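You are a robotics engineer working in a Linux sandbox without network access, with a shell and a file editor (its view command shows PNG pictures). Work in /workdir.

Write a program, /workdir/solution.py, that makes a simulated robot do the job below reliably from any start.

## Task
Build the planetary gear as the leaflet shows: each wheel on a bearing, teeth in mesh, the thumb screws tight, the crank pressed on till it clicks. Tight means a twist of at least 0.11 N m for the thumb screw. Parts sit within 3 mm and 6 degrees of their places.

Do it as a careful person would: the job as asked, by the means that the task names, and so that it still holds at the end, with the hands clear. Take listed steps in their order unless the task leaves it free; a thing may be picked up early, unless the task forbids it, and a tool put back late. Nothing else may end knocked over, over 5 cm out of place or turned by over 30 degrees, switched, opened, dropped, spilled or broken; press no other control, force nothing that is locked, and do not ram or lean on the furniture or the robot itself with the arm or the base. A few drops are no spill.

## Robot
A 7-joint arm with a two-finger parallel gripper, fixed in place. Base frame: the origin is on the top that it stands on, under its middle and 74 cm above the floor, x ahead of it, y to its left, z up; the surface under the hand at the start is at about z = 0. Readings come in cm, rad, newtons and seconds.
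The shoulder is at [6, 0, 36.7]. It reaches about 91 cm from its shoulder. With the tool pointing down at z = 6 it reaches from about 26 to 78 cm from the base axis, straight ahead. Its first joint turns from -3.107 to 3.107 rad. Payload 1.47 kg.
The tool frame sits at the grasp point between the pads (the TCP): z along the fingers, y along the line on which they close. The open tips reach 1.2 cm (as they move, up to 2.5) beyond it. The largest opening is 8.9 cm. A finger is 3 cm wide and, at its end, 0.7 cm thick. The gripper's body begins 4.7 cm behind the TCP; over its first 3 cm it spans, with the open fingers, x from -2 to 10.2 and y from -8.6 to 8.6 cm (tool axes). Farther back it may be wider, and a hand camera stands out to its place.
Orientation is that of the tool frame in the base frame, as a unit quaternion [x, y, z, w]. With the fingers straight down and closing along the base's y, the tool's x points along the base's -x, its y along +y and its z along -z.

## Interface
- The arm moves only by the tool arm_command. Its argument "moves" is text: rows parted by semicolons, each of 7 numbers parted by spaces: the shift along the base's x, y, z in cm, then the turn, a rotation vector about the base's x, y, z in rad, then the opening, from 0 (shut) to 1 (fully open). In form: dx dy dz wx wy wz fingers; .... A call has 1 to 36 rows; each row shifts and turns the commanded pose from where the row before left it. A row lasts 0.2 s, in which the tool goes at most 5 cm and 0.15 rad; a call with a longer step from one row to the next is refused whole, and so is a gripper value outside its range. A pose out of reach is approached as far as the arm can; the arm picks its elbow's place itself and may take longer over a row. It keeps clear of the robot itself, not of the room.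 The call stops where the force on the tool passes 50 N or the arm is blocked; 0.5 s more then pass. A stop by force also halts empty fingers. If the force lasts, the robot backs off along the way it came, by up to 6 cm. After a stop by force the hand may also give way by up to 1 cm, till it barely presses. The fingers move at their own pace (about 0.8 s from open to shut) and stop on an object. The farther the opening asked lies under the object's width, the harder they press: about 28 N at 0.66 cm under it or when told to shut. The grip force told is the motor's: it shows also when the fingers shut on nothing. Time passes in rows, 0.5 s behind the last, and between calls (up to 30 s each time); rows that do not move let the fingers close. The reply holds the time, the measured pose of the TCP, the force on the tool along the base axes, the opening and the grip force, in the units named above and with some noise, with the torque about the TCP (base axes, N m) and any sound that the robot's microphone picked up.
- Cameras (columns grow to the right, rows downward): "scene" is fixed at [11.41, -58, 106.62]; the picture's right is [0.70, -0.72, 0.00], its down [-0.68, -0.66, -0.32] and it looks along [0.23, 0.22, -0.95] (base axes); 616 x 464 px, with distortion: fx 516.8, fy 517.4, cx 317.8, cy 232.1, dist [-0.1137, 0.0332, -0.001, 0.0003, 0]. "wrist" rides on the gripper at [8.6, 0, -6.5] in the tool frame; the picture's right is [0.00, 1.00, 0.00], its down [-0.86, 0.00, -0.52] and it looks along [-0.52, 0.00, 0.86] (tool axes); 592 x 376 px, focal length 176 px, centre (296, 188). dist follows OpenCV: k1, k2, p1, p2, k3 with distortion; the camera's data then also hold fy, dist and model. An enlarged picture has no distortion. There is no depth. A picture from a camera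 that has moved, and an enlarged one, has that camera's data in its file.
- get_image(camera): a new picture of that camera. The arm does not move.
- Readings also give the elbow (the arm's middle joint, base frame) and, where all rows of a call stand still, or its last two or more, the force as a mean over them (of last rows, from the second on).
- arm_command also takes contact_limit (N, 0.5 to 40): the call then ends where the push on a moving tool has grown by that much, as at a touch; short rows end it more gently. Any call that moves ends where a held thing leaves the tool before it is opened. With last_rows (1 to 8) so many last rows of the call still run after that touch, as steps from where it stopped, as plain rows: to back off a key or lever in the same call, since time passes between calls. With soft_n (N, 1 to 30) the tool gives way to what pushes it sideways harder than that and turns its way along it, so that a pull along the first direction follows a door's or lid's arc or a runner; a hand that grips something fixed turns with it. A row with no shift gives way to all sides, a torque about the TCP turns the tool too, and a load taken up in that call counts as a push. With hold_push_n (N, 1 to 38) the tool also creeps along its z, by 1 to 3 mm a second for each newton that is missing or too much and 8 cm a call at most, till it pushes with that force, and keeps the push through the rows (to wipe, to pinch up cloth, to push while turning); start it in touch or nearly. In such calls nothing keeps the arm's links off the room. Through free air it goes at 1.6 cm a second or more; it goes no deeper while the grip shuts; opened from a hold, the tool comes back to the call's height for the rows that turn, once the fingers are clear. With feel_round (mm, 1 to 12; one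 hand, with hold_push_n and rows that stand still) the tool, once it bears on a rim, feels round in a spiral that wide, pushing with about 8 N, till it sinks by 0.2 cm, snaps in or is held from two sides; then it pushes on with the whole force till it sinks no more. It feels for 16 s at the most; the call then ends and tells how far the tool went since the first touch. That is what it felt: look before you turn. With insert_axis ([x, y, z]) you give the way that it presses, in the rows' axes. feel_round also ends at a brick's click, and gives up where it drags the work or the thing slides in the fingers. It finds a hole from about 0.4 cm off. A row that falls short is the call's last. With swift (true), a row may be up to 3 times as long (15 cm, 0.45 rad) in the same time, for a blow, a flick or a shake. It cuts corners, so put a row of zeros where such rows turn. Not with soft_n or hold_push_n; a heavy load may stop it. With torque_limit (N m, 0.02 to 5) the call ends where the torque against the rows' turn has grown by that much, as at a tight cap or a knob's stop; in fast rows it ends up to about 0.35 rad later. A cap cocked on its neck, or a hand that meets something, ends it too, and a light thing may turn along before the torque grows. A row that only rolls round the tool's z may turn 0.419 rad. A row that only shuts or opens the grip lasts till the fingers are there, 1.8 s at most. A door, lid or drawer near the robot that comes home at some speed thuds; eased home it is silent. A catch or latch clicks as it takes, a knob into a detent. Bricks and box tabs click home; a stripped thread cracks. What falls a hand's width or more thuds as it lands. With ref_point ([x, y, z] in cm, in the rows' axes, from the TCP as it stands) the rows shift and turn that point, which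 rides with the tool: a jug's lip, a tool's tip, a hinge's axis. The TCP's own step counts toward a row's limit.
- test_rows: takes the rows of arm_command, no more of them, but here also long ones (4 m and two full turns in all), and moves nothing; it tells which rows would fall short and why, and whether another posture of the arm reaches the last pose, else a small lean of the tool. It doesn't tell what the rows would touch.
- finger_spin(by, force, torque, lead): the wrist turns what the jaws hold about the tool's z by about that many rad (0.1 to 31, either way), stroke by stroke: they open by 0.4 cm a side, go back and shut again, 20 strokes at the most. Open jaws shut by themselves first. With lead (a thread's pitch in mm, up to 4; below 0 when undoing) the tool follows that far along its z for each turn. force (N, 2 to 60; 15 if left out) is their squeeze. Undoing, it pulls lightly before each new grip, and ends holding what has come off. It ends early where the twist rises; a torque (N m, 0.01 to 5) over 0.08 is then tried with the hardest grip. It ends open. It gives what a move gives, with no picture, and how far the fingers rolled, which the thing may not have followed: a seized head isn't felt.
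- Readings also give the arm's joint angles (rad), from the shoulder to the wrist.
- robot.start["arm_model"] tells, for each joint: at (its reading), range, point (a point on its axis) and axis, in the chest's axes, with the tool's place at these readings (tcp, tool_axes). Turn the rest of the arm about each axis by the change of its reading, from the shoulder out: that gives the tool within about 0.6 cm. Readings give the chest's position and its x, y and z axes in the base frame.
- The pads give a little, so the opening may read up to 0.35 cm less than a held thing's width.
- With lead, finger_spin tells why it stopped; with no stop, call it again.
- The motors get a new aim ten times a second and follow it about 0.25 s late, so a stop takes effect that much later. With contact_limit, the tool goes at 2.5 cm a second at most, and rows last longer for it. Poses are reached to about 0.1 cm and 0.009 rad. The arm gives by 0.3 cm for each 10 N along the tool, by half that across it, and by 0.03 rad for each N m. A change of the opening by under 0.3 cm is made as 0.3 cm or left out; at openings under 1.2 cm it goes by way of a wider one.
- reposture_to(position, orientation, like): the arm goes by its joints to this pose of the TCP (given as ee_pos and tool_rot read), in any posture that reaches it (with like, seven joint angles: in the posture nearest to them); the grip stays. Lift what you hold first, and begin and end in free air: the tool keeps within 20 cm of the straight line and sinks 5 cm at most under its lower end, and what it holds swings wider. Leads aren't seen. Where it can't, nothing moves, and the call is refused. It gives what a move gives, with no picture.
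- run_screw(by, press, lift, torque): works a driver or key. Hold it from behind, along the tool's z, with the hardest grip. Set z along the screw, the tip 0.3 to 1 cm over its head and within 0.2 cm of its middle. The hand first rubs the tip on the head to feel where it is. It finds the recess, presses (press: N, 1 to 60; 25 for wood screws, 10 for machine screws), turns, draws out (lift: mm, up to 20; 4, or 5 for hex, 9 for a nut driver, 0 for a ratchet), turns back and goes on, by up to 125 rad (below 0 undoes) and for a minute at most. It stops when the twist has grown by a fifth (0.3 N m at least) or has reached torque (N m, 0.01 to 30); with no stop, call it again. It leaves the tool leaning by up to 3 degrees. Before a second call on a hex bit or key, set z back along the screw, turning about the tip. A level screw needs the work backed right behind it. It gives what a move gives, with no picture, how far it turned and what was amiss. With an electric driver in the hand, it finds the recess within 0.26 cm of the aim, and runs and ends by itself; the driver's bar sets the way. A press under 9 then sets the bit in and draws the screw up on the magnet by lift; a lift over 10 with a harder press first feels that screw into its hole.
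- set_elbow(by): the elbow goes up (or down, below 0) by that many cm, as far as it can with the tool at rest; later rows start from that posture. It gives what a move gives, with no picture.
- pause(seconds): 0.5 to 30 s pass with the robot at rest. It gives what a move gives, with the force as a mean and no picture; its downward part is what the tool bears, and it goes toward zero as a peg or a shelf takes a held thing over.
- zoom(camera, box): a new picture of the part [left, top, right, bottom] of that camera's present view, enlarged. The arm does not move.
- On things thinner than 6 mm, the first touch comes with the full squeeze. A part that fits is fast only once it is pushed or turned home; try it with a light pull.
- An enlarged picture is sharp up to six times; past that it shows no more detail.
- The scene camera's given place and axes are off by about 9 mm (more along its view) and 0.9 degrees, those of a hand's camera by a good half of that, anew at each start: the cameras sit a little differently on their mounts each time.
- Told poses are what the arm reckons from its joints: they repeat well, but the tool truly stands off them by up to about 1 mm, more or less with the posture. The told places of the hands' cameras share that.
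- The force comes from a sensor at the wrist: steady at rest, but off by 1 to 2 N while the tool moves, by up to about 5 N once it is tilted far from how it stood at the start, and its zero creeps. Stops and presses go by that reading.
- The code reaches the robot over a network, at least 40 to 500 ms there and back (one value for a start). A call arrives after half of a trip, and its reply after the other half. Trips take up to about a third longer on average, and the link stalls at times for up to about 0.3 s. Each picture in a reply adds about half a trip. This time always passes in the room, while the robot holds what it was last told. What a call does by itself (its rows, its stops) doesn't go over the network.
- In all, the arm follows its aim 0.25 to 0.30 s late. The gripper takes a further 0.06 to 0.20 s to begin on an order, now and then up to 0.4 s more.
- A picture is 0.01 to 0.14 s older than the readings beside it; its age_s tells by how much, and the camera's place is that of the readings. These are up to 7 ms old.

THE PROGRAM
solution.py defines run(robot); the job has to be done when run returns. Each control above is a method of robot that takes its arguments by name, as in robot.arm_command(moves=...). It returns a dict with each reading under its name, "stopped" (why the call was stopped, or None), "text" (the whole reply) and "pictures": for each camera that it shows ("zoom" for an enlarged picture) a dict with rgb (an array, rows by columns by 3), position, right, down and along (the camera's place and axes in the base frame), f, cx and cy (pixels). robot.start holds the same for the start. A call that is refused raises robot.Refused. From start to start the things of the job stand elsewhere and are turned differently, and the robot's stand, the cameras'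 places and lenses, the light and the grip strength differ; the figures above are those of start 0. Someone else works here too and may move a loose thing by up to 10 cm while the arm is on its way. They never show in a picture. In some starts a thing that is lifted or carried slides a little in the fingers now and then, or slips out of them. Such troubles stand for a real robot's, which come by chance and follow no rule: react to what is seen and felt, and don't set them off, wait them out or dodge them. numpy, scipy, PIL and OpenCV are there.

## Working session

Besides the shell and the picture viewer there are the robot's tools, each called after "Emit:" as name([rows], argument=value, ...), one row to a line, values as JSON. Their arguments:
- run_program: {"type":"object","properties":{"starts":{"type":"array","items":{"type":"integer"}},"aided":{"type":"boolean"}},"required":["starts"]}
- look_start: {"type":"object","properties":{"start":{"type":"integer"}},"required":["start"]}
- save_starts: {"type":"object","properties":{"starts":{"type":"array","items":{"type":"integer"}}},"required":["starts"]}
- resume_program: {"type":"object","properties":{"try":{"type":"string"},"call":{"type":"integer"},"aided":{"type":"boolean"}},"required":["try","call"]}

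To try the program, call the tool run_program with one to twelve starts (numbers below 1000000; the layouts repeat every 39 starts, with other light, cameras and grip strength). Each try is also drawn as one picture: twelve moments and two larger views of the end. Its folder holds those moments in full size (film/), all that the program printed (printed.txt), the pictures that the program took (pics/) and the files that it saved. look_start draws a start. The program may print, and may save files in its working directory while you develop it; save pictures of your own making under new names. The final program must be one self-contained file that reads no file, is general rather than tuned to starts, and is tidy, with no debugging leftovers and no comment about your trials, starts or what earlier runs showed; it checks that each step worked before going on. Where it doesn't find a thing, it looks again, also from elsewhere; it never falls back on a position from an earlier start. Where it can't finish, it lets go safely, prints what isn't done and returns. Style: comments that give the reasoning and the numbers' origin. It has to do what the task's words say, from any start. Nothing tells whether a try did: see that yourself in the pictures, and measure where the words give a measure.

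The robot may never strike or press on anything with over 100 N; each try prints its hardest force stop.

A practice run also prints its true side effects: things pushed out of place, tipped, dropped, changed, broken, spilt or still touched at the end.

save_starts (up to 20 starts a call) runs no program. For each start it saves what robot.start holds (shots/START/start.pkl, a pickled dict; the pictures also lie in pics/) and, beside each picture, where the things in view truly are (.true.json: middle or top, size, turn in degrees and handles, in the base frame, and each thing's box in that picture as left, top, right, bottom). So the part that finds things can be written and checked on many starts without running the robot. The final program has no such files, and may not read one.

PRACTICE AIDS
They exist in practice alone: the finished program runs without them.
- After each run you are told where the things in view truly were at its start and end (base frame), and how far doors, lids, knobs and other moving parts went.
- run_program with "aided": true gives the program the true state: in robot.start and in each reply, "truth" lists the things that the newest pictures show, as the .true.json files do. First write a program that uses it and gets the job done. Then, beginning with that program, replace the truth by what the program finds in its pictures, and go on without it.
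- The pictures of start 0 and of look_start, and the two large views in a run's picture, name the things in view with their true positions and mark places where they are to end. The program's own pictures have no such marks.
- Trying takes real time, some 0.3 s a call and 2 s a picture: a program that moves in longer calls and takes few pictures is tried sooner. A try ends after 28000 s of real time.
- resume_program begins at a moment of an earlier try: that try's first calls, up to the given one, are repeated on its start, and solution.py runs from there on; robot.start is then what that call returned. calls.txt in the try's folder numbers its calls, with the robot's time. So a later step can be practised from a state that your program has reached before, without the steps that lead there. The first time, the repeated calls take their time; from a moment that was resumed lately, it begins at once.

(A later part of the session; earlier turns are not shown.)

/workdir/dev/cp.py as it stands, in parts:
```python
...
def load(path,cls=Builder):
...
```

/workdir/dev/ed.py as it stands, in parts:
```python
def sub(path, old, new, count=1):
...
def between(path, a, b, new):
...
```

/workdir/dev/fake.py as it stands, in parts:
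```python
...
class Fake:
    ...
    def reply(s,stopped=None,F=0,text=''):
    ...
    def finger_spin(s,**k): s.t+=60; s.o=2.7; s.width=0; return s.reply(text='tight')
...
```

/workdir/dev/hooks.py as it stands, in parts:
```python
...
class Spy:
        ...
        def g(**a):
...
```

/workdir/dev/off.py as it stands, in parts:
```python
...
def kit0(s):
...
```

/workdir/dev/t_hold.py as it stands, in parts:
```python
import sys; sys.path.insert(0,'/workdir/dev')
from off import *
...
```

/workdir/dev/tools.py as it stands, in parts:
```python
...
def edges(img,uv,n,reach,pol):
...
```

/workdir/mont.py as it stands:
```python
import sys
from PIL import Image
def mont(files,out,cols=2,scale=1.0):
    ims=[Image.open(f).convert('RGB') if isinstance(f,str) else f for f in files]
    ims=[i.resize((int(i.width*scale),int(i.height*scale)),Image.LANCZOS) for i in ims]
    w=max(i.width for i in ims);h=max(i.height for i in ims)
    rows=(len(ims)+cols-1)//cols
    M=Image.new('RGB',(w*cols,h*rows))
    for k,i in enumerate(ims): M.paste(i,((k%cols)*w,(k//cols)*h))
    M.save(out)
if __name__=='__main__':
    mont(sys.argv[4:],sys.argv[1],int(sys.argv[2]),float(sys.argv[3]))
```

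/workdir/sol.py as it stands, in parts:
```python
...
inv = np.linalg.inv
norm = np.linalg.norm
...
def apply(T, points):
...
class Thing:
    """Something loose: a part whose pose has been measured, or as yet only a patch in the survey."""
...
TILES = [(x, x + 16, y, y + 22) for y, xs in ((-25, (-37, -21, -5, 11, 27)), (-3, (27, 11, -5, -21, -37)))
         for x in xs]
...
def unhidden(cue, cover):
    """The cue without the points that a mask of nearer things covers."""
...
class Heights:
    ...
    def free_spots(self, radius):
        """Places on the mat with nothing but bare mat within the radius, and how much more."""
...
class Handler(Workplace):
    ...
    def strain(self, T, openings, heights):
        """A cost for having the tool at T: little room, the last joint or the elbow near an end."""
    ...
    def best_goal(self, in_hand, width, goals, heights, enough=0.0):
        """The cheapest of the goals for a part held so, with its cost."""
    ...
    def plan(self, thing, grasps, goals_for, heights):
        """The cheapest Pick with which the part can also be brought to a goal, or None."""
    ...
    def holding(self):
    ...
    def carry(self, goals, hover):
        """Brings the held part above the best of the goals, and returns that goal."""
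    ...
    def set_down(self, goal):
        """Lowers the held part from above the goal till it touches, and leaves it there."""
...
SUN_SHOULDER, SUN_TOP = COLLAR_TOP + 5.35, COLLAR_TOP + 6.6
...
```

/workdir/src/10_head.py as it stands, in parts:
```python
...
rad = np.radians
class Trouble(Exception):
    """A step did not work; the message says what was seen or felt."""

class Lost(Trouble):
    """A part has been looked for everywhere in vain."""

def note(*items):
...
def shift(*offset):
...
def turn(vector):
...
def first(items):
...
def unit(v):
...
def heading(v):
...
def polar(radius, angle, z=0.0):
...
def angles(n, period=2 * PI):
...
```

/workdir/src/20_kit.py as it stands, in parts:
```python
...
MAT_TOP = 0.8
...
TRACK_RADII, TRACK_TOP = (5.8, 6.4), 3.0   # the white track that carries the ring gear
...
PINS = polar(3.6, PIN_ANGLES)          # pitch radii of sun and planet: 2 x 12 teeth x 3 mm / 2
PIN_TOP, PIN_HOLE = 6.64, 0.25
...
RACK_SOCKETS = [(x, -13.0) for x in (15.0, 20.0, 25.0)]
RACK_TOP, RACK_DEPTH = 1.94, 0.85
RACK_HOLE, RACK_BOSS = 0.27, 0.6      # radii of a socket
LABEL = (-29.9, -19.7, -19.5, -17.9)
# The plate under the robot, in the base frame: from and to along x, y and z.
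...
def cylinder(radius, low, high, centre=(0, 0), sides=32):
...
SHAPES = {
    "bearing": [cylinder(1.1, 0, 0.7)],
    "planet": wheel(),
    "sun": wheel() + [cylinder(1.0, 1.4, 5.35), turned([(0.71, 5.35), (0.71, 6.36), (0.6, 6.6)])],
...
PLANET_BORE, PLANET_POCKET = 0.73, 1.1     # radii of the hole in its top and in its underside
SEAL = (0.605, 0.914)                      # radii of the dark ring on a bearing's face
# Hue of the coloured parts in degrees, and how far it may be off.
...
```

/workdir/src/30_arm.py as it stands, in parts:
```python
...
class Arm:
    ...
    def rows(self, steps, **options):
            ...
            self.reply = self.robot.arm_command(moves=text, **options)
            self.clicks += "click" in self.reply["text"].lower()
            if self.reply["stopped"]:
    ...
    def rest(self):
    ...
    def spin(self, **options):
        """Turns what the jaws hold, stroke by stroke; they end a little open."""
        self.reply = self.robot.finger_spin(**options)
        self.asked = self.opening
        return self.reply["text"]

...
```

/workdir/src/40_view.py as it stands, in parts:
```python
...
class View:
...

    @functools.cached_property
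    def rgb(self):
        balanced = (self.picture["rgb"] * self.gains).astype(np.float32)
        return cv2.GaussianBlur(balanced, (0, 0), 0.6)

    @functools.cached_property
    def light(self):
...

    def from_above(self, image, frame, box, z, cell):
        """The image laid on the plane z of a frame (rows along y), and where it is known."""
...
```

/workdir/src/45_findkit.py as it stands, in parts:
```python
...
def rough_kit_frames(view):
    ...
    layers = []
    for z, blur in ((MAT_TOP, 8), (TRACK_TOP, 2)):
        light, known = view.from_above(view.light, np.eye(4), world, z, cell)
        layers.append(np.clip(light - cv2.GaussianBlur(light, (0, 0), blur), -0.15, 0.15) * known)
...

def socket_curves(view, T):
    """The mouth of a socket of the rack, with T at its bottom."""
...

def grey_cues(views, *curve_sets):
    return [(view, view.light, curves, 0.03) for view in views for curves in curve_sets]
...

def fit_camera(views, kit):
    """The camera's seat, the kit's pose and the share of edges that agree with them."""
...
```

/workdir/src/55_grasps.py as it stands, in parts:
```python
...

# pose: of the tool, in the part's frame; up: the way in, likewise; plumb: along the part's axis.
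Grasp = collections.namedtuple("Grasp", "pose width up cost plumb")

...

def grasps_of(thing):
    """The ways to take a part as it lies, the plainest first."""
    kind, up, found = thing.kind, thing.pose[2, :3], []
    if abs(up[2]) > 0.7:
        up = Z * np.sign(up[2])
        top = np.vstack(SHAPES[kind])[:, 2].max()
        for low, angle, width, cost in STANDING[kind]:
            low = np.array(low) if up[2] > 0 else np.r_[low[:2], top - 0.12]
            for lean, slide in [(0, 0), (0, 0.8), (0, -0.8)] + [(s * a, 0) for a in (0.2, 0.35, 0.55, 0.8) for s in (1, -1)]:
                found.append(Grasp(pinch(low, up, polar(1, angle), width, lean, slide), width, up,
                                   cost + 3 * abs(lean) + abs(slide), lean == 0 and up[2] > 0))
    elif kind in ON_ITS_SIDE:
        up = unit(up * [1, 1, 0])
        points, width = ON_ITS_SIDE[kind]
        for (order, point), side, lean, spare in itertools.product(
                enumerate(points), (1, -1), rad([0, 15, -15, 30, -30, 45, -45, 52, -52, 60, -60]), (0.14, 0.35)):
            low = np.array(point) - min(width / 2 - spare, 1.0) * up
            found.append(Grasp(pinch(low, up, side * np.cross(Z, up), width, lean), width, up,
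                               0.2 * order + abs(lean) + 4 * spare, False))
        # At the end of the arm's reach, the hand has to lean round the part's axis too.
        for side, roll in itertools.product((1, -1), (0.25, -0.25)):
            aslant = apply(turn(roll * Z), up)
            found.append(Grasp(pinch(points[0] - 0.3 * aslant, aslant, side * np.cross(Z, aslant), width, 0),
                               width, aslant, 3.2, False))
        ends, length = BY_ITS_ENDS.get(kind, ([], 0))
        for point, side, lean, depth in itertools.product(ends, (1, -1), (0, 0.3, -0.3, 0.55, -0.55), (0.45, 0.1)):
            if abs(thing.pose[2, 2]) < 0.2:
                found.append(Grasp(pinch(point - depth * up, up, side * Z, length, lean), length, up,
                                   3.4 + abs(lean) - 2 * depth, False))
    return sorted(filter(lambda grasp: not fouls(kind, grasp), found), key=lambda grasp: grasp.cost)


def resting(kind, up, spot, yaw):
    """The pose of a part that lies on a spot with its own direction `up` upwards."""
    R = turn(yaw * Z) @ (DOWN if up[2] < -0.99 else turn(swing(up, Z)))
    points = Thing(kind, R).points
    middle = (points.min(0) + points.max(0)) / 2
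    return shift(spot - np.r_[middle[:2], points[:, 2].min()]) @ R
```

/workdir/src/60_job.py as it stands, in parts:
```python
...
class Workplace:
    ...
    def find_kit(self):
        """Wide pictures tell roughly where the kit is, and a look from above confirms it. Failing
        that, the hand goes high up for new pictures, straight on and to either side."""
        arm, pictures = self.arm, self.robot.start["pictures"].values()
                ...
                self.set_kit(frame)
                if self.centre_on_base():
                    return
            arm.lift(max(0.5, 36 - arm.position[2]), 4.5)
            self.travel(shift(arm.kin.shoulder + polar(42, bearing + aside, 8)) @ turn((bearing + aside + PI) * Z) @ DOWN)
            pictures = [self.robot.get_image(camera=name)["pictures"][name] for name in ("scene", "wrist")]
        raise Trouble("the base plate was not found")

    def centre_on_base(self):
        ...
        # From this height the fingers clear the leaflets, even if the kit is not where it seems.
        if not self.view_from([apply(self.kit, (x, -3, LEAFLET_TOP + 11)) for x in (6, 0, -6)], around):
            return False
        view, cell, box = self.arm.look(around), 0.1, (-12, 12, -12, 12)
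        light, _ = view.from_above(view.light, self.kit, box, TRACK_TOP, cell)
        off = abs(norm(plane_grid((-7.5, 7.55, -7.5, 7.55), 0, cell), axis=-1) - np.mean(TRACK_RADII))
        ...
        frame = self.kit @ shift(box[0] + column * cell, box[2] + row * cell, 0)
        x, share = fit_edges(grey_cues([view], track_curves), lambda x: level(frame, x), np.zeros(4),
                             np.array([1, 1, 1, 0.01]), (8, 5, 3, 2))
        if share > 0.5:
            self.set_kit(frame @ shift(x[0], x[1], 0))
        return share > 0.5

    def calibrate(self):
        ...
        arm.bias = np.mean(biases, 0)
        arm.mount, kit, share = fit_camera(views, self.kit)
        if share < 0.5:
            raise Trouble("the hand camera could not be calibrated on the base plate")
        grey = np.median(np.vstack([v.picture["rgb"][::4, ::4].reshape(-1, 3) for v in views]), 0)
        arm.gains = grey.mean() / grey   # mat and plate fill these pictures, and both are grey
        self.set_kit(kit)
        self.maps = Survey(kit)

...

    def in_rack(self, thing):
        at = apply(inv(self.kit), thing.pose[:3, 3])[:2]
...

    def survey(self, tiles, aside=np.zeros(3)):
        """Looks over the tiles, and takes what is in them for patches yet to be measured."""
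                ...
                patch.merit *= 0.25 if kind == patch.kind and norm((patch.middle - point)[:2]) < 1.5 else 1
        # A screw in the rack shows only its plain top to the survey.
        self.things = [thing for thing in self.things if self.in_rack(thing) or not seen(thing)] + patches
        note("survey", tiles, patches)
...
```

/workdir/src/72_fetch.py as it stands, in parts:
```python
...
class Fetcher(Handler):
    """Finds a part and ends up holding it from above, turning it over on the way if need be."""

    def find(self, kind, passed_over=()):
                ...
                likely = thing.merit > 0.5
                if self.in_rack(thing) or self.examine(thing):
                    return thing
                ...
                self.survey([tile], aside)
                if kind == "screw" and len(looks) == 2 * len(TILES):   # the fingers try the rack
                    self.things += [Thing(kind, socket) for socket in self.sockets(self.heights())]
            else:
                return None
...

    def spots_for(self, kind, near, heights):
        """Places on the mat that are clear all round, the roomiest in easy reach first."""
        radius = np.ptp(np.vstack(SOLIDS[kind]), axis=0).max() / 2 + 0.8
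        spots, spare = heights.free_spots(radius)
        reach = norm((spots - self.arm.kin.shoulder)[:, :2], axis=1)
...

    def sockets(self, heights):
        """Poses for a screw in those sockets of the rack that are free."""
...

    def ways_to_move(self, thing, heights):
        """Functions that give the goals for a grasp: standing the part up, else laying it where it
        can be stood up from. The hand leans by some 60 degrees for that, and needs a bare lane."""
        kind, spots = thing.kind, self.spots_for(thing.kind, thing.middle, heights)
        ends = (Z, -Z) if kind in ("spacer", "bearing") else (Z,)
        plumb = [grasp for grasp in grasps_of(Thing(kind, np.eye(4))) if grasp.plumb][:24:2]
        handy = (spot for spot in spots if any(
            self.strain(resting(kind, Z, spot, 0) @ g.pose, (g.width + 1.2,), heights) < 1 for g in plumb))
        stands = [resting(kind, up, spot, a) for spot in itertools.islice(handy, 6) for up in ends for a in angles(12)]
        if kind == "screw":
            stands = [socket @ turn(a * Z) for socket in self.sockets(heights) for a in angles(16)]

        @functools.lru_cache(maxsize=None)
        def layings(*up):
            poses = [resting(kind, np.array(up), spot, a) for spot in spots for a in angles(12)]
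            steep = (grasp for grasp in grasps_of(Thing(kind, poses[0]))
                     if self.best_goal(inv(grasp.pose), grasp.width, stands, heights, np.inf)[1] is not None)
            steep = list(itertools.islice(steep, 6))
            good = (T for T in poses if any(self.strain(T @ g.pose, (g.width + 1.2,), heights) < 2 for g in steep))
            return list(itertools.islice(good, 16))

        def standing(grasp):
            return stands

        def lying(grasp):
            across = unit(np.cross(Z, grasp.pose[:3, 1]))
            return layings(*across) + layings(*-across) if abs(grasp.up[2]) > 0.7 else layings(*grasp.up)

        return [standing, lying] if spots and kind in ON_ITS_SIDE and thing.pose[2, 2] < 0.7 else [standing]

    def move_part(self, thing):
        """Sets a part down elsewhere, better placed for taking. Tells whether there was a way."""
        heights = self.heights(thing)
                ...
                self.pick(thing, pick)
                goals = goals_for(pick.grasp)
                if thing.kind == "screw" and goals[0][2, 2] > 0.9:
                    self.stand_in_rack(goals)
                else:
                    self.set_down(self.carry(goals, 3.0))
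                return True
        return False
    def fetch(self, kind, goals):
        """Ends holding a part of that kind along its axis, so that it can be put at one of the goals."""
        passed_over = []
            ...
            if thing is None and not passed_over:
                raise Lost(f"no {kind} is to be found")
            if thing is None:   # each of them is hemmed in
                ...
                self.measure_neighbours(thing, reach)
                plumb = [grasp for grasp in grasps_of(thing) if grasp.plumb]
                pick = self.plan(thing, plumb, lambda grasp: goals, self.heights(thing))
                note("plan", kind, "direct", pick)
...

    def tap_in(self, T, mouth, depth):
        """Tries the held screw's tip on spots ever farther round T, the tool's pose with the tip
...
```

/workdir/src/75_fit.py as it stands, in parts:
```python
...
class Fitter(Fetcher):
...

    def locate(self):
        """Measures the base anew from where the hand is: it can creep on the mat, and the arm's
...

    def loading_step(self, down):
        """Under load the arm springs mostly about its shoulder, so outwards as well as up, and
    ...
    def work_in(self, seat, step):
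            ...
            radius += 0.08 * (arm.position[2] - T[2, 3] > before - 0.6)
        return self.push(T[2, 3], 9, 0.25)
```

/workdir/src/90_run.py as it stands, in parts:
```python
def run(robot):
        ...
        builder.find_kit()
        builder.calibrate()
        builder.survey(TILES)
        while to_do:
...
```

View /workdir/v/a.png

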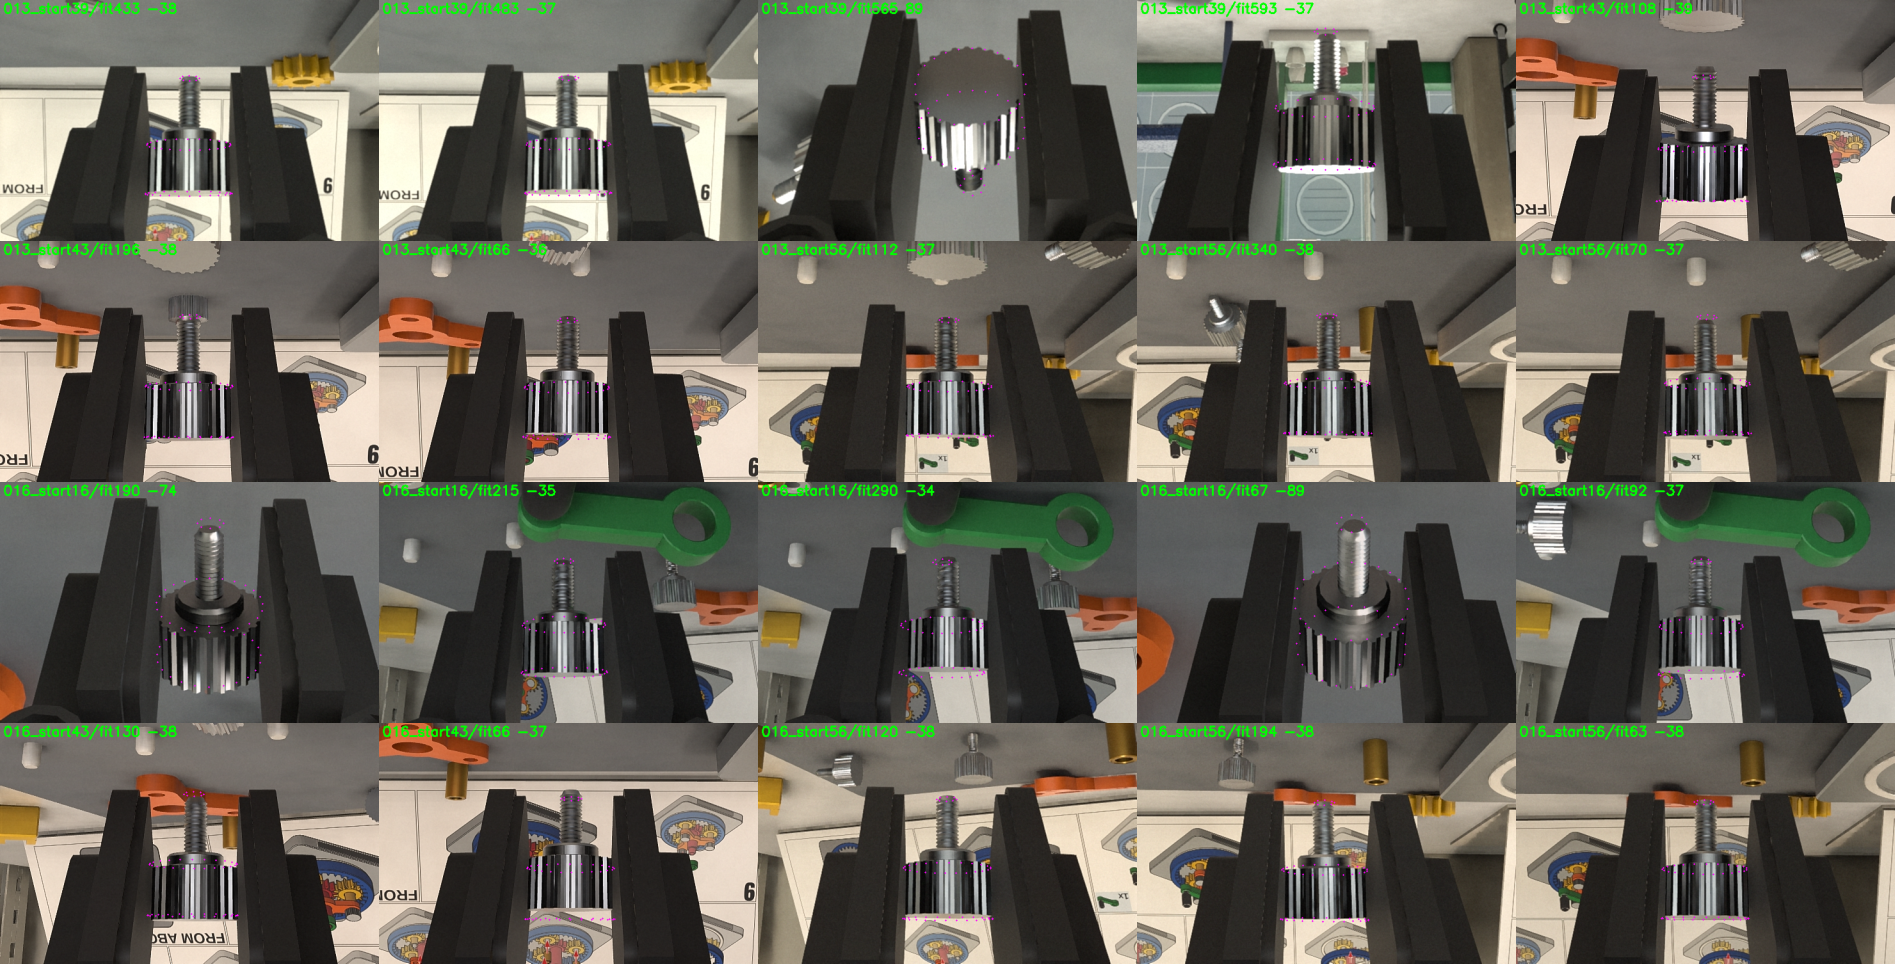

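```bash
cd /workdir; python3 - <<'E'
import sys; sys.path.insert(0,'dev')
from off import *
import collections
C=collections.defaultdict(collections.Counter); far=[]
for s in range(20):
    seen={}
    for n in (s,s+39,s+78):
        for cam in('scene','wrist'):
            for t in json.load(open(f'shots/{n}/pics/000_{cam}.true.json'))['things']:
                seen[t['name'],tuple(np.round(t['centre'][:2]))]=t
    K=kit0(s)
    for (name,_),t in seen.items():
        C[name][round(t['centre'][2],1)]+=1
        r=norm(np.array(t['centre'][:2])-[6,0]); at=apply(inv(K),t['centre'])
        if r>70 or r<26 or at[1]<-21 or abs(at[0])>31 or at[1]>12.5: far.append((s,name[:9],round(r),np.round(at,0).tolist()))
for k,v in C.items(): print(k,sorted(v.items()))
for f in far: print(f,end=' ')
E
grep -h "fit .* screw" runs/016_start{16,43,56}/log.txt runs/013_start{39,43,56}/log.txt | awk '{if($3!=l)printf "%s:%s ",$3,$5; l=$3}'
```

```text
skate bearing [(1.8, 80)]
planet gear [(0.7, 1), (1.1, 4), (1.2, 11), (1.3, 1), (1.4, 3), (1.5, 38), (1.7, 3)]
brass spacer [(0.6, 5), (0.7, 1), (1.1, 6), (1.9, 48)]
sun gear [(3.6, 1), (3.7, 3), (3.8, 2), (4.1, 14)]
ring gear [(1.6, 20)]
carrier bridge [(1.0, 1), (1.2, 20)]
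thumb screw [(0.9, 6), (1.0, 3), (1.7, 51)]
(0, 'skate bea', 20, [-27.0, -15.0, 2.0]) (0, 'skate bea', 25, [-22.0, -15.0, 2.0]) (0, 'planet ge', 22, [-32.0, -21.0, 1.0]) (0, 'brass spa', 70, [24.0, -19.0, 2.0]) (0, 'brass spa', 77, [32.0, -14.0, 1.0]) (0, 'brass spa', 76, [32.0, -4.0, 1.0]) (0, 'sun gear', 35, [-14.0, -22.0, 4.0]) (0, 'ring gear', 26, [-19.0, 4.0, 2.0]) (1, 'skate bea', 20, [-27.0, -15.0, 2.0]) (1, 'skate bea', 25, [-22.0, -15.0, 2.0]) (1, 'planet ge', 22, [-31.0, -21.0, 1.0]) (1, 'brass spa', 77, [33.0, -7.0, 1.0]) (1, 'brass spa', 61, [15.0, 14.0, 1.0]) (1, 'ring gear', 26, [-19.0, 4.0, 2.0]) (2, 'planet ge', 23, [-27.0, -8.0, 2.0]) (2, 'planet ge', 45, [-9.0, -22.0, 1.0]) (2, 'brass spa', 78, [32.0, -10.0, 1.0]) (2, 'sun gear', 31, [-31.0, -22.0, 4.0]) (2, 'ring gear', 25, [-20.0, 4.0, 2.0]) (2, 'thumb scr', 77, [30.0, -13.0, 2.0]) (2, 'thumb scr', 76, [31.0, -5.0, 1.0]) (2, 'thumb scr', 71, [25.0, -8.0, 2.0]) (3, 'planet ge', 22, [-27.0, -8.0, 2.0]) (3, 'planet ge', 40, [-15.0, -22.0, 1.0]) (3, 'brass spa', 74, [26.0, -21.0, 1.0]) (3, 'ring gear', 23, [-20.0, 4.0, 2.0]) (4, 'planet ge', 56, [4.0, -21.0, 1.0]) (4, 'brass spa', 61, [10.0, -21.0, 1.0]) (4, 'sun gear', 48, [-5.0, -21.0, 4.0]) (4, 'ring gear', 25, [-20.0, 4.0, 2.0]) (5, 'planet ge', 26, [-20.0, -1.0, 2.0]) (5, 'thumb scr', 40, [-16.0, -21.0, 1.0]) (5, 'thumb scr', 74, [30.0, 2.0, 2.0]) (6, 'skate bea', 23, [-28.0, -15.0, 2.0]) (6, 'brass spa', 59, [16.0, 15.0, 1.0]) (6, 'sun gear', 74, [30.0, -13.0, 4.0]) (6, 'ring gear', 23, [-20.0, 4.0, 2.0]) (7, 'skate bea', 23, [-28.0, -15.0, 2.0]) (7, 'planet ge', 19, [-27.0, -8.0, 2.0]) (7, 'planet ge', 25, [-21.0, -9.0, 2.0]) (7, 'planet ge', 25, [-32.0, -20.0, 1.0]) (7, 'ring gear', 23, [-20.0, 4.0, 2.0]) (7, 'thumb scr', 70, [28.0, 4.0, 2.0]) (8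, 'skate bea', 20, [-28.0, -15.0, 2.0]) (8, 'skate bea', 23, [-22.0, -15.0, 2.0]) (8, 'planet ge', 23, [-17.0, -9.0, 2.0]) (8, 'sun gear', 34, [-14.0, -22.0, 4.0]) (8, 'ring gear', 18, [-20.0, 4.0, 2.0]) (9, 'planet ge', 22, [-27.0, -8.0, 2.0]) (9, 'brass spa', 77, [30.0, -18.0, 2.0]) (9, 'ring gear', 23, [-20.0, 4.0, 2.0]) (9, 'thumb scr', 71, [24.0, -17.0, 2.0]) (9, 'thumb scr', 76, [32.0, -7.0, 1.0]) (10, 'planet ge', 22, [-27.0, -8.0, 2.0]) (10, 'brass spa', 71, [22.0, -21.0, 1.0]) (10, 'ring gear', 23, [-20.0, 4.0, 2.0]) (10, 'carrier b', 73, [29.0, -8.0, 1.0]) (10, 'thumb scr', 75, [27.0, -22.0, 1.0]) (11, 'skate bea', 20, [-28.0, -15.0, 2.0]) (11, 'skate bea', 23, [-22.0, -15.0, 2.0]) (11, 'planet ge', 21, [-20.0, -8.0, 2.0]) (11, 'ring gear', 18, [-20.0, 4.0, 2.0]) (11, 'carrier b', 36, [-3.0, 14.0, 1.0]) (12, 'planet ge', 31, [-32.0, -21.0, 1.0]) (12, 'brass spa', 70, [20.0, -10.0, 2.0]) (12, 'brass spa', 81, [30.0, -14.0, 2.0]) (12, 'sun gear', 76, [23.0, -19.0, 4.0]) (12, 'carrier b', 72, [23.0, 2.0, 1.0]) (12, 'carrier b', 72, [23.0, 2.0, 1.0]) (13, 'planet ge', 23, [-27.0, -8.0, 2.0]) (13, 'brass spa', 70, [24.0, -10.0, 2.0]) (13, 'sun gear', 56, [5.0, -22.0, 4.0]) (13, 'ring gear', 25, [-20.0, 4.0, 2.0]) (13, 'thumb scr', 76, [28.0, -17.0, 2.0]) (13, 'thumb scr', 70, [26.0, 6.0, 2.0]) (14, 'planet ge', 25, [-22.0, -8.0, 2.0]) (14, 'planet ge', 43, [-10.0, -22.0, 1.0]) (14, 'ring gear', 23, [-20.0, 4.0, 2.0]) (14, 'thumb scr', 75, [30.0, -13.0, 2.0]) (14, 'thumb scr', 54, [12.0, 13.0, 2.0]) (15, 'planet ge', 40, [-16.0, -22.0, 1.0]) (15, 'brass spa', 73, [27.0, -11.0, 2.0]) (15, 'sun gear', 62, [10.0, -23.0, 4.0]) (15, 'ring gear', 25, [-20.0, 4.0, 2.0]) (15, 'thumb scr', 74, [25.0, -22.0, 1.0]) (15, 'thumb scr', 71, [26.0, 6.0, 2.0]) (16, 'skate bea', 19, [-28.0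, -15.0, 2.0]) (16, 'skate bea', 24, [-22.0, -15.0, 2.0]) (16, 'planet ge', 17, [-27.0, -8.0, 2.0]) (16, 'planet ge', 37, [-10.0, -21.0, 1.0]) (16, 'planet ge', 61, [16.0, -21.0, 1.0]) (16, 'brass spa', 46, [-1.0, -21.0, 1.0]) (16, 'ring gear', 24, [-20.0, 4.0, 2.0]) (17, 'brass spa', 50, [-2.0, -21.0, 1.0]) (17, 'planet ge', 40, [-5.0, 14.0, 1.0]) (17, 'planet ge', 52, [7.0, 14.0, 1.0]) (17, 'brass spa', 74, [29.0, -3.0, 2.0]) (17, 'ring gear', 25, [-20.0, 4.0, 2.0]) (17, 'carrier b', 61, [16.0, 13.0, 1.0]) (17, 'thumb scr', 72, [28.0, 3.0, 2.0]) (18, 'planet ge', 39, [-6.0, 14.0, 1.0]) (18, 'brass spa', 76, [27.0, -19.0, 2.0]) (18, 'planet ge', 62, [11.0, -22.0, 1.0]) (18, 'ring gear', 25, [-20.0, 4.0, 2.0]) (18, 'thumb scr', 78, [32.0, -11.0, 1.0]) (18, 'thumb scr', 72, [24.0, -18.0, 2.0]) (19, 'skate bea', 20, [-27.0, -15.0, 2.0]) (19, 'skate bea', 25, [-22.0, -15.0, 2.0]) (19, 'planet ge', 24, [-21.0, -9.0, 2.0]) (19, 'brass spa', 48, [0.0, 15.0, 1.0]) (19, 'planet ge', 35, [-14.0, -21.0, 1.0]) (19, 'brass spa', 74, [30.0, 3.0, 2.0]) (19, 'ring gear', 26, [-19.0, 4.0, 2.0]) (19, 'thumb scr', 75, [30.0, -11.0, 2.0]) (19, 'thumb scr', 74, [30.0, -3.0, 2.0]) 60:0.77 67:0.58 80:0.9 87:0.83 92:0.81 119:0.18 125:0.34 141:0.22 150:0.05 183:0.8 190:0.69 203:0.89 210:0.77 215:0.81 232:0.4 239:0.36 275:0.83 285:0.81 290:0.77 305:0.46 312:0.29 336:0.72 343:0.55 56:0.97 66:0.66 91:0.17 118:0.92 125:0.64 130:0.73 162:0.17 221:0.17 239:0.19 261:0.27 286:0.6 295:0.31 313:0.86 56:0.8 63:0.66 68:0.78 84:0.45 90:0.3 111:0.84 120:0.67 125:0.79 153:0.48 159:0.36 187:0.84 194:0.61 199:0.66 211:0.47 217:0.51 426:0.84 433:0.72 438:0.82 475:0.86 483:0.74 488:0.75 558:0.67 565:0.51 581:0.87 588:0.68 593:0.66 54:0.95 61:0.63 66:0.82 96:0.81 103:0.64 108:0.77 183:0.91 191:0.72 196:0.84 252:0.23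 270:0.22 288:0.21 302:0.21 316:0.2 330:0.2 57:0.79 65:0.66 70:0.75 99:0.84 107:0.72 112:0.77 172:0.33 197:0.35 219:0.36 241:0.36 263:0.36 285:0.36 327:0.86 335:0.68 340:0.77 393:0.34 
```

```bash
cd /workdir; cp -r src src_v016; cat > /tmp/e1.py <<'E'
import sys; sys.path.insert(0,'/workdir/dev')
from ed import *
# --- head, kit
sub('src/10_head.py','''class Lost(Trouble):
    """A part has been looked for everywhere in vain."""''','''class Hopeless(Trouble):
    """A trouble that another try would not mend."""''')
sub('src/20_kit.py','''RACK_TOP, RACK_DEPTH = 1.94, 0.85
RACK_HOLE, RACK_BOSS = 0.27, 0.6      # radii of a socket
''','''RACK_TOP, RACK_BOSS = 1.94, 0.6        # height and radius of a socket
''')
sub('src/20_kit.py','''SEAL = (0.605''','''SHAFT = [cylinder(1.0, 3.9, 5.35), SHAPES["sun"][-1]]   # what shows of the sun above the carrier
SCREW_TOP, SCREW_RIM = 2.52, 0.925         # the rim runs midway through the knurl
SEAL = (0.605''')
# --- arm
sub('src/30_arm.py','''self.clicks += "click" in self.reply["text"].lower()''','''self.clicks += any(sound in str(self.reply.get("heard")) for sound in ("click", "snap"))''')
sub('src/30_arm.py','''        """Turns what the jaws hold, stroke by stroke; they end a little open."""
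        self.reply = self.robot.finger_spin(**options)
        self.asked = self.opening
        return self.reply["text"]''','''        """Turns what is between the jaws, stroke by stroke; returns why it stopped, or ''."""
        self.reply = self.robot.finger_spin(**options)
        self.asked = self.opening
        return self.reply["stopped"] or ""''')
# --- views
sub('src/40_view.py','''    def from_above(self''','''    @functools.cached_property
    def pale(self):
        """Like light, with all strong colours dark."""
        return log_light(self.rgb.min(-1, keepdims=True))

    def from_above(self''')
sub('src/45_findkit.py','''    for z, blur in ((MAT_TOP, 8), (TRACK_TOP, 2)):
        light, known = view.from_above(view.light, np.eye(4), world, z, cell)''','''    for image, z, blur in ((view.light, MAT_TOP, 8), (view.pale, TRACK_TOP, 2)):
        light, known = view.from_above(image, np.eye(4), world, z, cell)''')
between('src/45_findkit.py','def socket_curves','def grey_cues','''def head_curves(view, T):
    return rim(view, T, SCREW_RIM, SCREW_TOP, 0, count=96)


''')
sub('src/45_findkit.py','''def fit_camera(''','''def search_level(cues, frame, reach):
    """The shift and turn of the frame, as for level, that lays most of the curves on edges."""
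    offsets, best = plane_grid((-reach, reach, -reach, reach), 0, 0.08).reshape(-1, 3), []
    for yaw in np.arange(-0.2, 0.21, 0.04):
        T, scores = frame @ turn(yaw * Z), np.zeros(len(offsets))
        for view, image, curves, least_step in cues:
            points, normals, signs = (column[::2] for column in curves(view, T))
            if len(points):
                pixels = view.project(apply(T, points) + (offsets @ frame[:3, :3].T)[:, None])
                steps = sample(image, pixels + 3 * normals) - sample(image, pixels - 3 * normals)
                scores += (np.clip(steps * signs / (4 * least_step), -1, 1) * view.holds(pixels)).sum(1)
        best.append((scores.max(), np.r_[offsets[scores.argmax()], yaw]))
    return max(best, key=first)[1]


def fit_camera(''')
# --- grasps
sub('src/55_grasps.py','''# pose: of the tool, in the part's frame; up: the way in, likewise; plumb: along the part's axis.
Grasp = collections.namedtuple("Grasp", "pose width up cost plumb")''','''# pose: of the tool, in the part's frame; up: the way in, likewise; fitting: the part can be put
# in its place with this grasp.
Grasp = collections.namedtuple("Grasp", "pose width up cost fitting")''')
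between('src/55_grasps.py','def grasps_of','def resting','''def grasps_of(thing):
    """The ways to take a part as it lies, the plainest first."""
    up = thing.pose[2, :3]
    if abs(up[2]) > 0.7:
        return standing_grasps(thing.kind, np.sign(up[2]))
    return lying_grasps(thing.kind, round(heading(up), 3), abs(up[2]) < 0.2) if thing.kind in ON_ITS_SIDE else []


def usable(kind, grasps):
    return sorted((grasp for grasp in grasps if not fouls(kind, grasp)), key=lambda grasp: grasp.cost)


@functools.lru_cache(maxsize=None)
def standing_grasps(kind, way_up):
    up, top, found = way_up * Z, np.vstack(SHAPES[kind])[:, 2].max(), []
    for low, angle, width, cost in STANDING[kind]:
        low = np.array(low) if way_up > 0 else np.r_[low[:2], top - 0.12]
        for lean, slide in [(0, 0), (0, 0.8), (0, -0.8)] + [(s * a, 0) for a in (0.2, 0.35, 0.55, 0.8) for s in (1, -1)]:
            found.append(Grasp(pinch(low, up, polar(1, angle), width, lean, slide), width, up,
                               cost + 3 * abs(lean) + abs(slide), lean == 0 and way_up > 0 and kind != "screw"))
    return usable(kind, found)


@functools.lru_cache(maxsize=None)
def lying_grasps(kind, roll_angle, lies_level):
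    up, (points, width), found = polar(1, roll_angle), ON_ITS_SIDE[kind], []
    for (order, point), side, lean, spare in itertools.product(
            enumerate(points), (1, -1), rad([0, 15, -15, 30, -30, 45, -45, 52, -52, 60, -60]), (0.14, 0.35)):
        pose = pinch(np.array(point) - min(width / 2 - spare, 1.0) * up, up, side * np.cross(Z, up), width, lean)
        # A screw cannot stand, so it goes straight to its pin: taken aslant over its head, with the
        # camera seeing it from the side.
        fitting = kind == "screw" and pose[2, 2] < -0.45 and pose[:3, 0] @ up > 0
        found.append(Grasp(pose, width, up, 0.2 * order + abs(abs(lean) - 0.85 * fitting) + 0.5 * fitting + 4 * spare, fitting))
    # At the end of the arm's reach, the hand has to lean round the part's axis too.
    for side, roll in itertools.product((1, -1), (0.25, -0.25)):
        aslant = polar(1, roll_angle + roll)
        found.append(Grasp(pinch(points[0] - 0.3 * aslant, aslant, side * np.cross(Z, aslant), width, 0),
                           width, aslant, 3.2, False))
    ends, length = BY_ITS_ENDS.get(kind, ([], 0))
    for point, side, lean, depth in itertools.product(ends, (1, -1), (0, 0.3, -0.3, 0.55, -0.55), (0.45, 0.1)):
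        if lies_level:
            found.append(Grasp(pinch(point - depth * up, up, side * Z, length, lean), length, up,
                               3.4 + abs(lean) - 2 * depth, False))
    return usable(kind, found)


''')
# --- workplace
between('src/60_job.py','    def in_rack','    def survey(','')
sub('src/60_job.py','''        # A screw in the rack shows only its plain top to the survey.
        self.things = [thing for thing in self.things if self.in_rack(thing) or not seen(thing)] + patches''','''        self.things = [thing for thing in self.things if not seen(thing)] + patches''')
sub('src/60_job.py','''        """Wide pictures tell roughly where the kit is, and a look from above confirms it. Failing
        that, the hand goes high up for new pictures, straight on and to either side."""''','''        """Wide pictures tell roughly where the kit is, and closer looks confirm it. Failing that,
        the hand goes high up for new pictures, straight on and to either side."""''')
sub('src/60_job.py','''                if self.centre_on_base():
                    return
''','''                try:
                    self.centre_on_base()
                    return self.calibrate()
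                except Trouble as trouble:
                    print(f"base plate: {trouble}")
''')
sub('src/60_job.py','''around):
            return False
        view, cell, box = self.arm.look(around), 0.1, (-12, 12, -12, 12)
        light, _ = view.from_above(view.light,''','''around):
            raise Trouble("its likely place is out of sight")
        view, cell, box = self.arm.look(around), 0.1, (-12, 12, -12, 12)
        light, _ = view.from_above(view.pale,''')
sub('src/60_job.py','''fit_edges(grey_cues([view], track_curves), lambda x: level(frame, x), np.zeros(4),''','''fit_edges([(view, view.pale, track_curves, 0.03)], lambda x: level(frame, x), np.zeros(4),''')
sub('src/60_job.py','''        if share > 0.5:
            self.set_kit(frame @ shift(x[0], x[1], 0))
        return share > 0.5
''','''        if share < 0.5:
            raise Trouble("its track is not at the likely place")
        self.set_kit(frame @ shift(x[0], x[1], 0))
''')
sub('src/60_job.py','''raise Trouble("the hand camera could not be calibrated on the base plate")''','''raise Trouble("the hand camera could not be calibrated on it")''')
sub('src/60_job.py','''        arm.mount, kit, share = fit_camera(views, self.kit)
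''','''        mount, kit, share = fit_camera(views, self.kit)
''')
sub('src/60_job.py','''        arm.gains = grey.mean() / grey   # mat and plate fill these pictures, and both are grey
''','''        arm.gains = grey.mean() / grey   # mat and plate fill these pictures, and both are grey
        arm.mount = mount
''')
sub('src/90_run.py','''        builder.calibrate()
''','')
# --- fetcher
sub('src/72_fetch.py','if self.in_rack(thing) or self.examine(thing):','if self.examine(thing):')
sub('src/72_fetch.py','''                if kind == "screw" and len(looks) == 2 * len(TILES):   # the fingers try the rack
                    self.things += [Thing(kind, socket) for socket in self.sockets(self.heights())]
''','')
sub('src/72_fetch.py','''    def spots_for(self, kind, near, heights):
        """Places on the mat that are clear all round, the roomiest in easy reach first."""
        radius = np.ptp(np.vstack(SOLIDS[kind]), axis=0).max() / 2 + 0.8
        spots, spare = heights.free_spots(radius)''','''    def spots_for(self, kind, up, near, heights):
        """Places on the mat that are clear all round for a part with its direction `up` upwards,
        the roomiest in easy reach first."""
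        points = Thing(kind, resting(kind, up, np.zeros(3), 0)).points
        spots, spare = heights.free_spots(norm(points[:, :2], axis=1).max() + 0.6)''')
between('src/72_fetch.py','    def sockets(','    def move_part','''    def ways_to_move(self, thing, heights):
        """Functions that give the goals for a grasp: standing the part up, else laying it where it
        can be stood up from. The hand leans by some 60 degrees for that, and needs a bare lane."""
        kind = thing.kind
        ends = (Z, -Z) if kind in ("spacer", "bearing") else (Z,)
        plumb = [grasp for grasp in standing_grasps(kind, 1) if grasp.fitting][:24:2]
        handy = (spot for spot in self.spots_for(kind, Z, thing.middle, heights) if any(
            self.strain(resting(kind, Z, spot, 0) @ g.pose, (g.width + 1.2,), heights) < 1 for g in plumb))
        stands = [resting(kind, up, spot, a) for spot in itertools.islice(handy, 6) for up in ends for a in angles(12)]

        @functools.lru_cache(maxsize=None)
        def layings(*up):
            poses = [resting(kind, np.array(up), spot, a)
                     for spot in self.spots_for(kind, np.array(up), thing.middle, heights) for a in angles(12)]
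            steep = (g for g in (grasps_of(Thing(kind, poses[0])) if poses else [])
                     if g.fitting or self.best_goal(inv(g.pose), g.width, stands, heights, np.inf)[1] is not None)
            steep = list(itertools.islice(steep, 6))
            good = (T for T in poses if any(self.strain(T @ g.pose, (g.width + 1.2,), heights) < 2 for g in steep))
            return list(itertools.islice(good, 16))

        def standing(grasp):
            return stands

        def lying(grasp):
            across = unit(np.cross(Z, grasp.pose[:3, 1]))
            return layings(*across) + layings(*-across) if abs(grasp.up[2]) > 0.7 else layings(*grasp.up)

        if kind == "screw":
            return [lying]
        return [standing, lying] if kind in ON_ITS_SIDE and thing.pose[2, 2] < 0.7 else [standing]

''')
sub('src/72_fetch.py','''                goals = goals_for(pick.grasp)
                if thing.kind == "screw" and goals[0][2, 2] > 0.9:
                    self.stand_in_rack(goals)
                else:
                    self.set_down(self.carry(goals, 3.0))
''','''                self.set_down(self.carry(goals_for(pick.grasp), 3.0))
''')
sub('src/72_fetch.py','"""Ends holding a part of that kind along its axis, so that it can be put at one of the goals."""','"""Ends holding a part of that kind so that it can be put at one of the goals."""')
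sub('src/72_fetch.py','raise Lost(','raise Hopeless(')
sub('src/72_fetch.py','''                plumb = [grasp for grasp in grasps_of(thing) if grasp.plumb]
                pick = self.plan(thing, plumb,''','''                fitting = [grasp for grasp in grasps_of(thing) if grasp.fitting]
                pick = self.plan(thing, fitting,''')
between('src/72_fetch.py','    def tap_in',None,'\n')
sub('src/72_fetch.py','''"""Finds a part and ends up holding it from above, turning it over on the way if need be."""''','''"""Finds a part and ends up holding it ready to fit, turning it over on the way if need be."""''')
# --- fitter
between('src/75_fit.py','    def locate','    def loading_step','''    def base_cues(self, view):
        """The edges of the plate and of the parts that sit close on it, as far as nothing hides them."""
        cover, cues = self.arm.fingers_in(view), []
        if self.held:
            cover = cover | silhouette(view, self.arm.pose @ self.held.pose, self.held.solid)

        def curves_of(part, pieces):
            def curves(view, T):
                points, normals, signs = outline(view, T @ part.pose, pieces, -1, part.solid, 6)
                return apply(part.pose, points), normals, signs
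            return curves

        for kind in ("crank", "sun", "screw", "base", "carrier"):   # from the top down
            for part in (part for part in self.built if part.kind == kind):
                pieces = SHAFT if kind == "sun" else part.solid
                if kind == "base":
                    cues.append(unhidden((view, view.light, pin_curves, 0.03), cover))
                    continue
                if kind in ("sun", "carrier"):
                    cues.append(unhidden((view, colourfulness(view.rgb, kind), curves_of(part, pieces), 0.1), cover))
                cover = cover | silhouette(view, self.base @ part.pose, pieces)
        for part in self.built[1:]:
            cover = cover | silhouette(view, self.base @ part.pose, part.solid)
        return cues + [unhidden((view, view.light, track_curves, 0.03), cover)]

    def locate(self):
        """Measures the base anew from where the hand is: it can creep on the mat, and the arm's
        own error differs by a millimetre from posture to posture."""
        view = self.arm.look(apply(self.base, np.vstack([polar(6.8, angles(12), TRACK_TOP), PINS + PIN_TOP * Z, [SUN_TOP * Z]])))
        cues = self.base_cues(view)

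        def fit(start):
            return fit_edges(cues, lambda x: level(self.base, x), start, np.array([0.2, 0.2, 0.1, 0.01]), (8, 5, 3, 2, 2))

        x, share = fit(np.zeros(4))
        if share < 0.55:   # it may have been shoved
            other, better = fit(search_level(cues, self.base, 3.0))
            x, share = (other, better) if better > share + 0.2 else (x, share)
        note("locate", x, share, view, cues)
        if share > 0.4:
            self.base = level(self.base, x)

''')
sub('src/75_fit.py','''        return self.push(T[2, 3], 9, 0.25)
''','''        return self.push(T[2, 3], 9, 0.25)

    def tap_in(self, mouth):
        """Tries the held screw's tip on spots ever farther round the mouth of its hole, till it
        goes in. Dragging it over the carrier would swing it in the pads."""
        arm = self.arm
        T = mouth @ inv(self.held.pose)
        along, across = unit(np.cross(T[:3, 1], Z)), T[:3, 1]
        grid = [np.array([i + j / 2, 0.87 * j]) * 0.1 for i in range(-7, 8) for j in range(-3, 4)]
        arm.settle(shift(0, 0, 0.45) @ T)
        # The pictures of the screw and of the hole are least sure along the camera's view.
        for a, b in sorted(grid, key=lambda spot: np.hypot(spot[0], 1.6 * spot[1]))[:45]:
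            over = shift(a * along + b * across + 0.45 * Z) @ T
            arm.follow([over, over, shift(0, 0, -0.45 - LEAD_IN - 0.3) @ over], 0.3, contact_limit=2.5)
            depth = T[2, 3] - arm.position[2]
            arm.rest()
            bearing = arm.force[2]
            # Once the thread has caught, a lift of 3 mm pulls on it with some 6 N.
            arm.rows([np.r_[0, 0, 0.15, 0, 0, 0]] * 2 + [np.zeros(6)] * 2)
            caught = arm.force[2] < min(bearing, free) - 3
            note("tap", np.array([a, b]), arm.position - T[:3, 3], depth, bearing - free, arm.force[2] - free)
            if not self.holding():
                break
            if caught:
                return arm.rows([np.r_[0, 0, -0.25, 0, 0, 0]])
            if depth > LEAD_IN + 0.25:
                raise Trouble("the screw's tip went down beside its pin")
            arm.move(shift(0, 0, over[2, 3] - arm.position[2]) @ arm.pose)
        raise Trouble("the screw's tip did not find the thread")
''')
sub('src/75_fit.py','''        arm.settle(shift(0, 0, 0.45) @ T)
''','''        arm.settle(shift(0, 0, 0.45) @ T)
        arm.rest()
        free = arm.force[2]
''')
E
python3 /tmp/e1.py
```

```text
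(no output)
```

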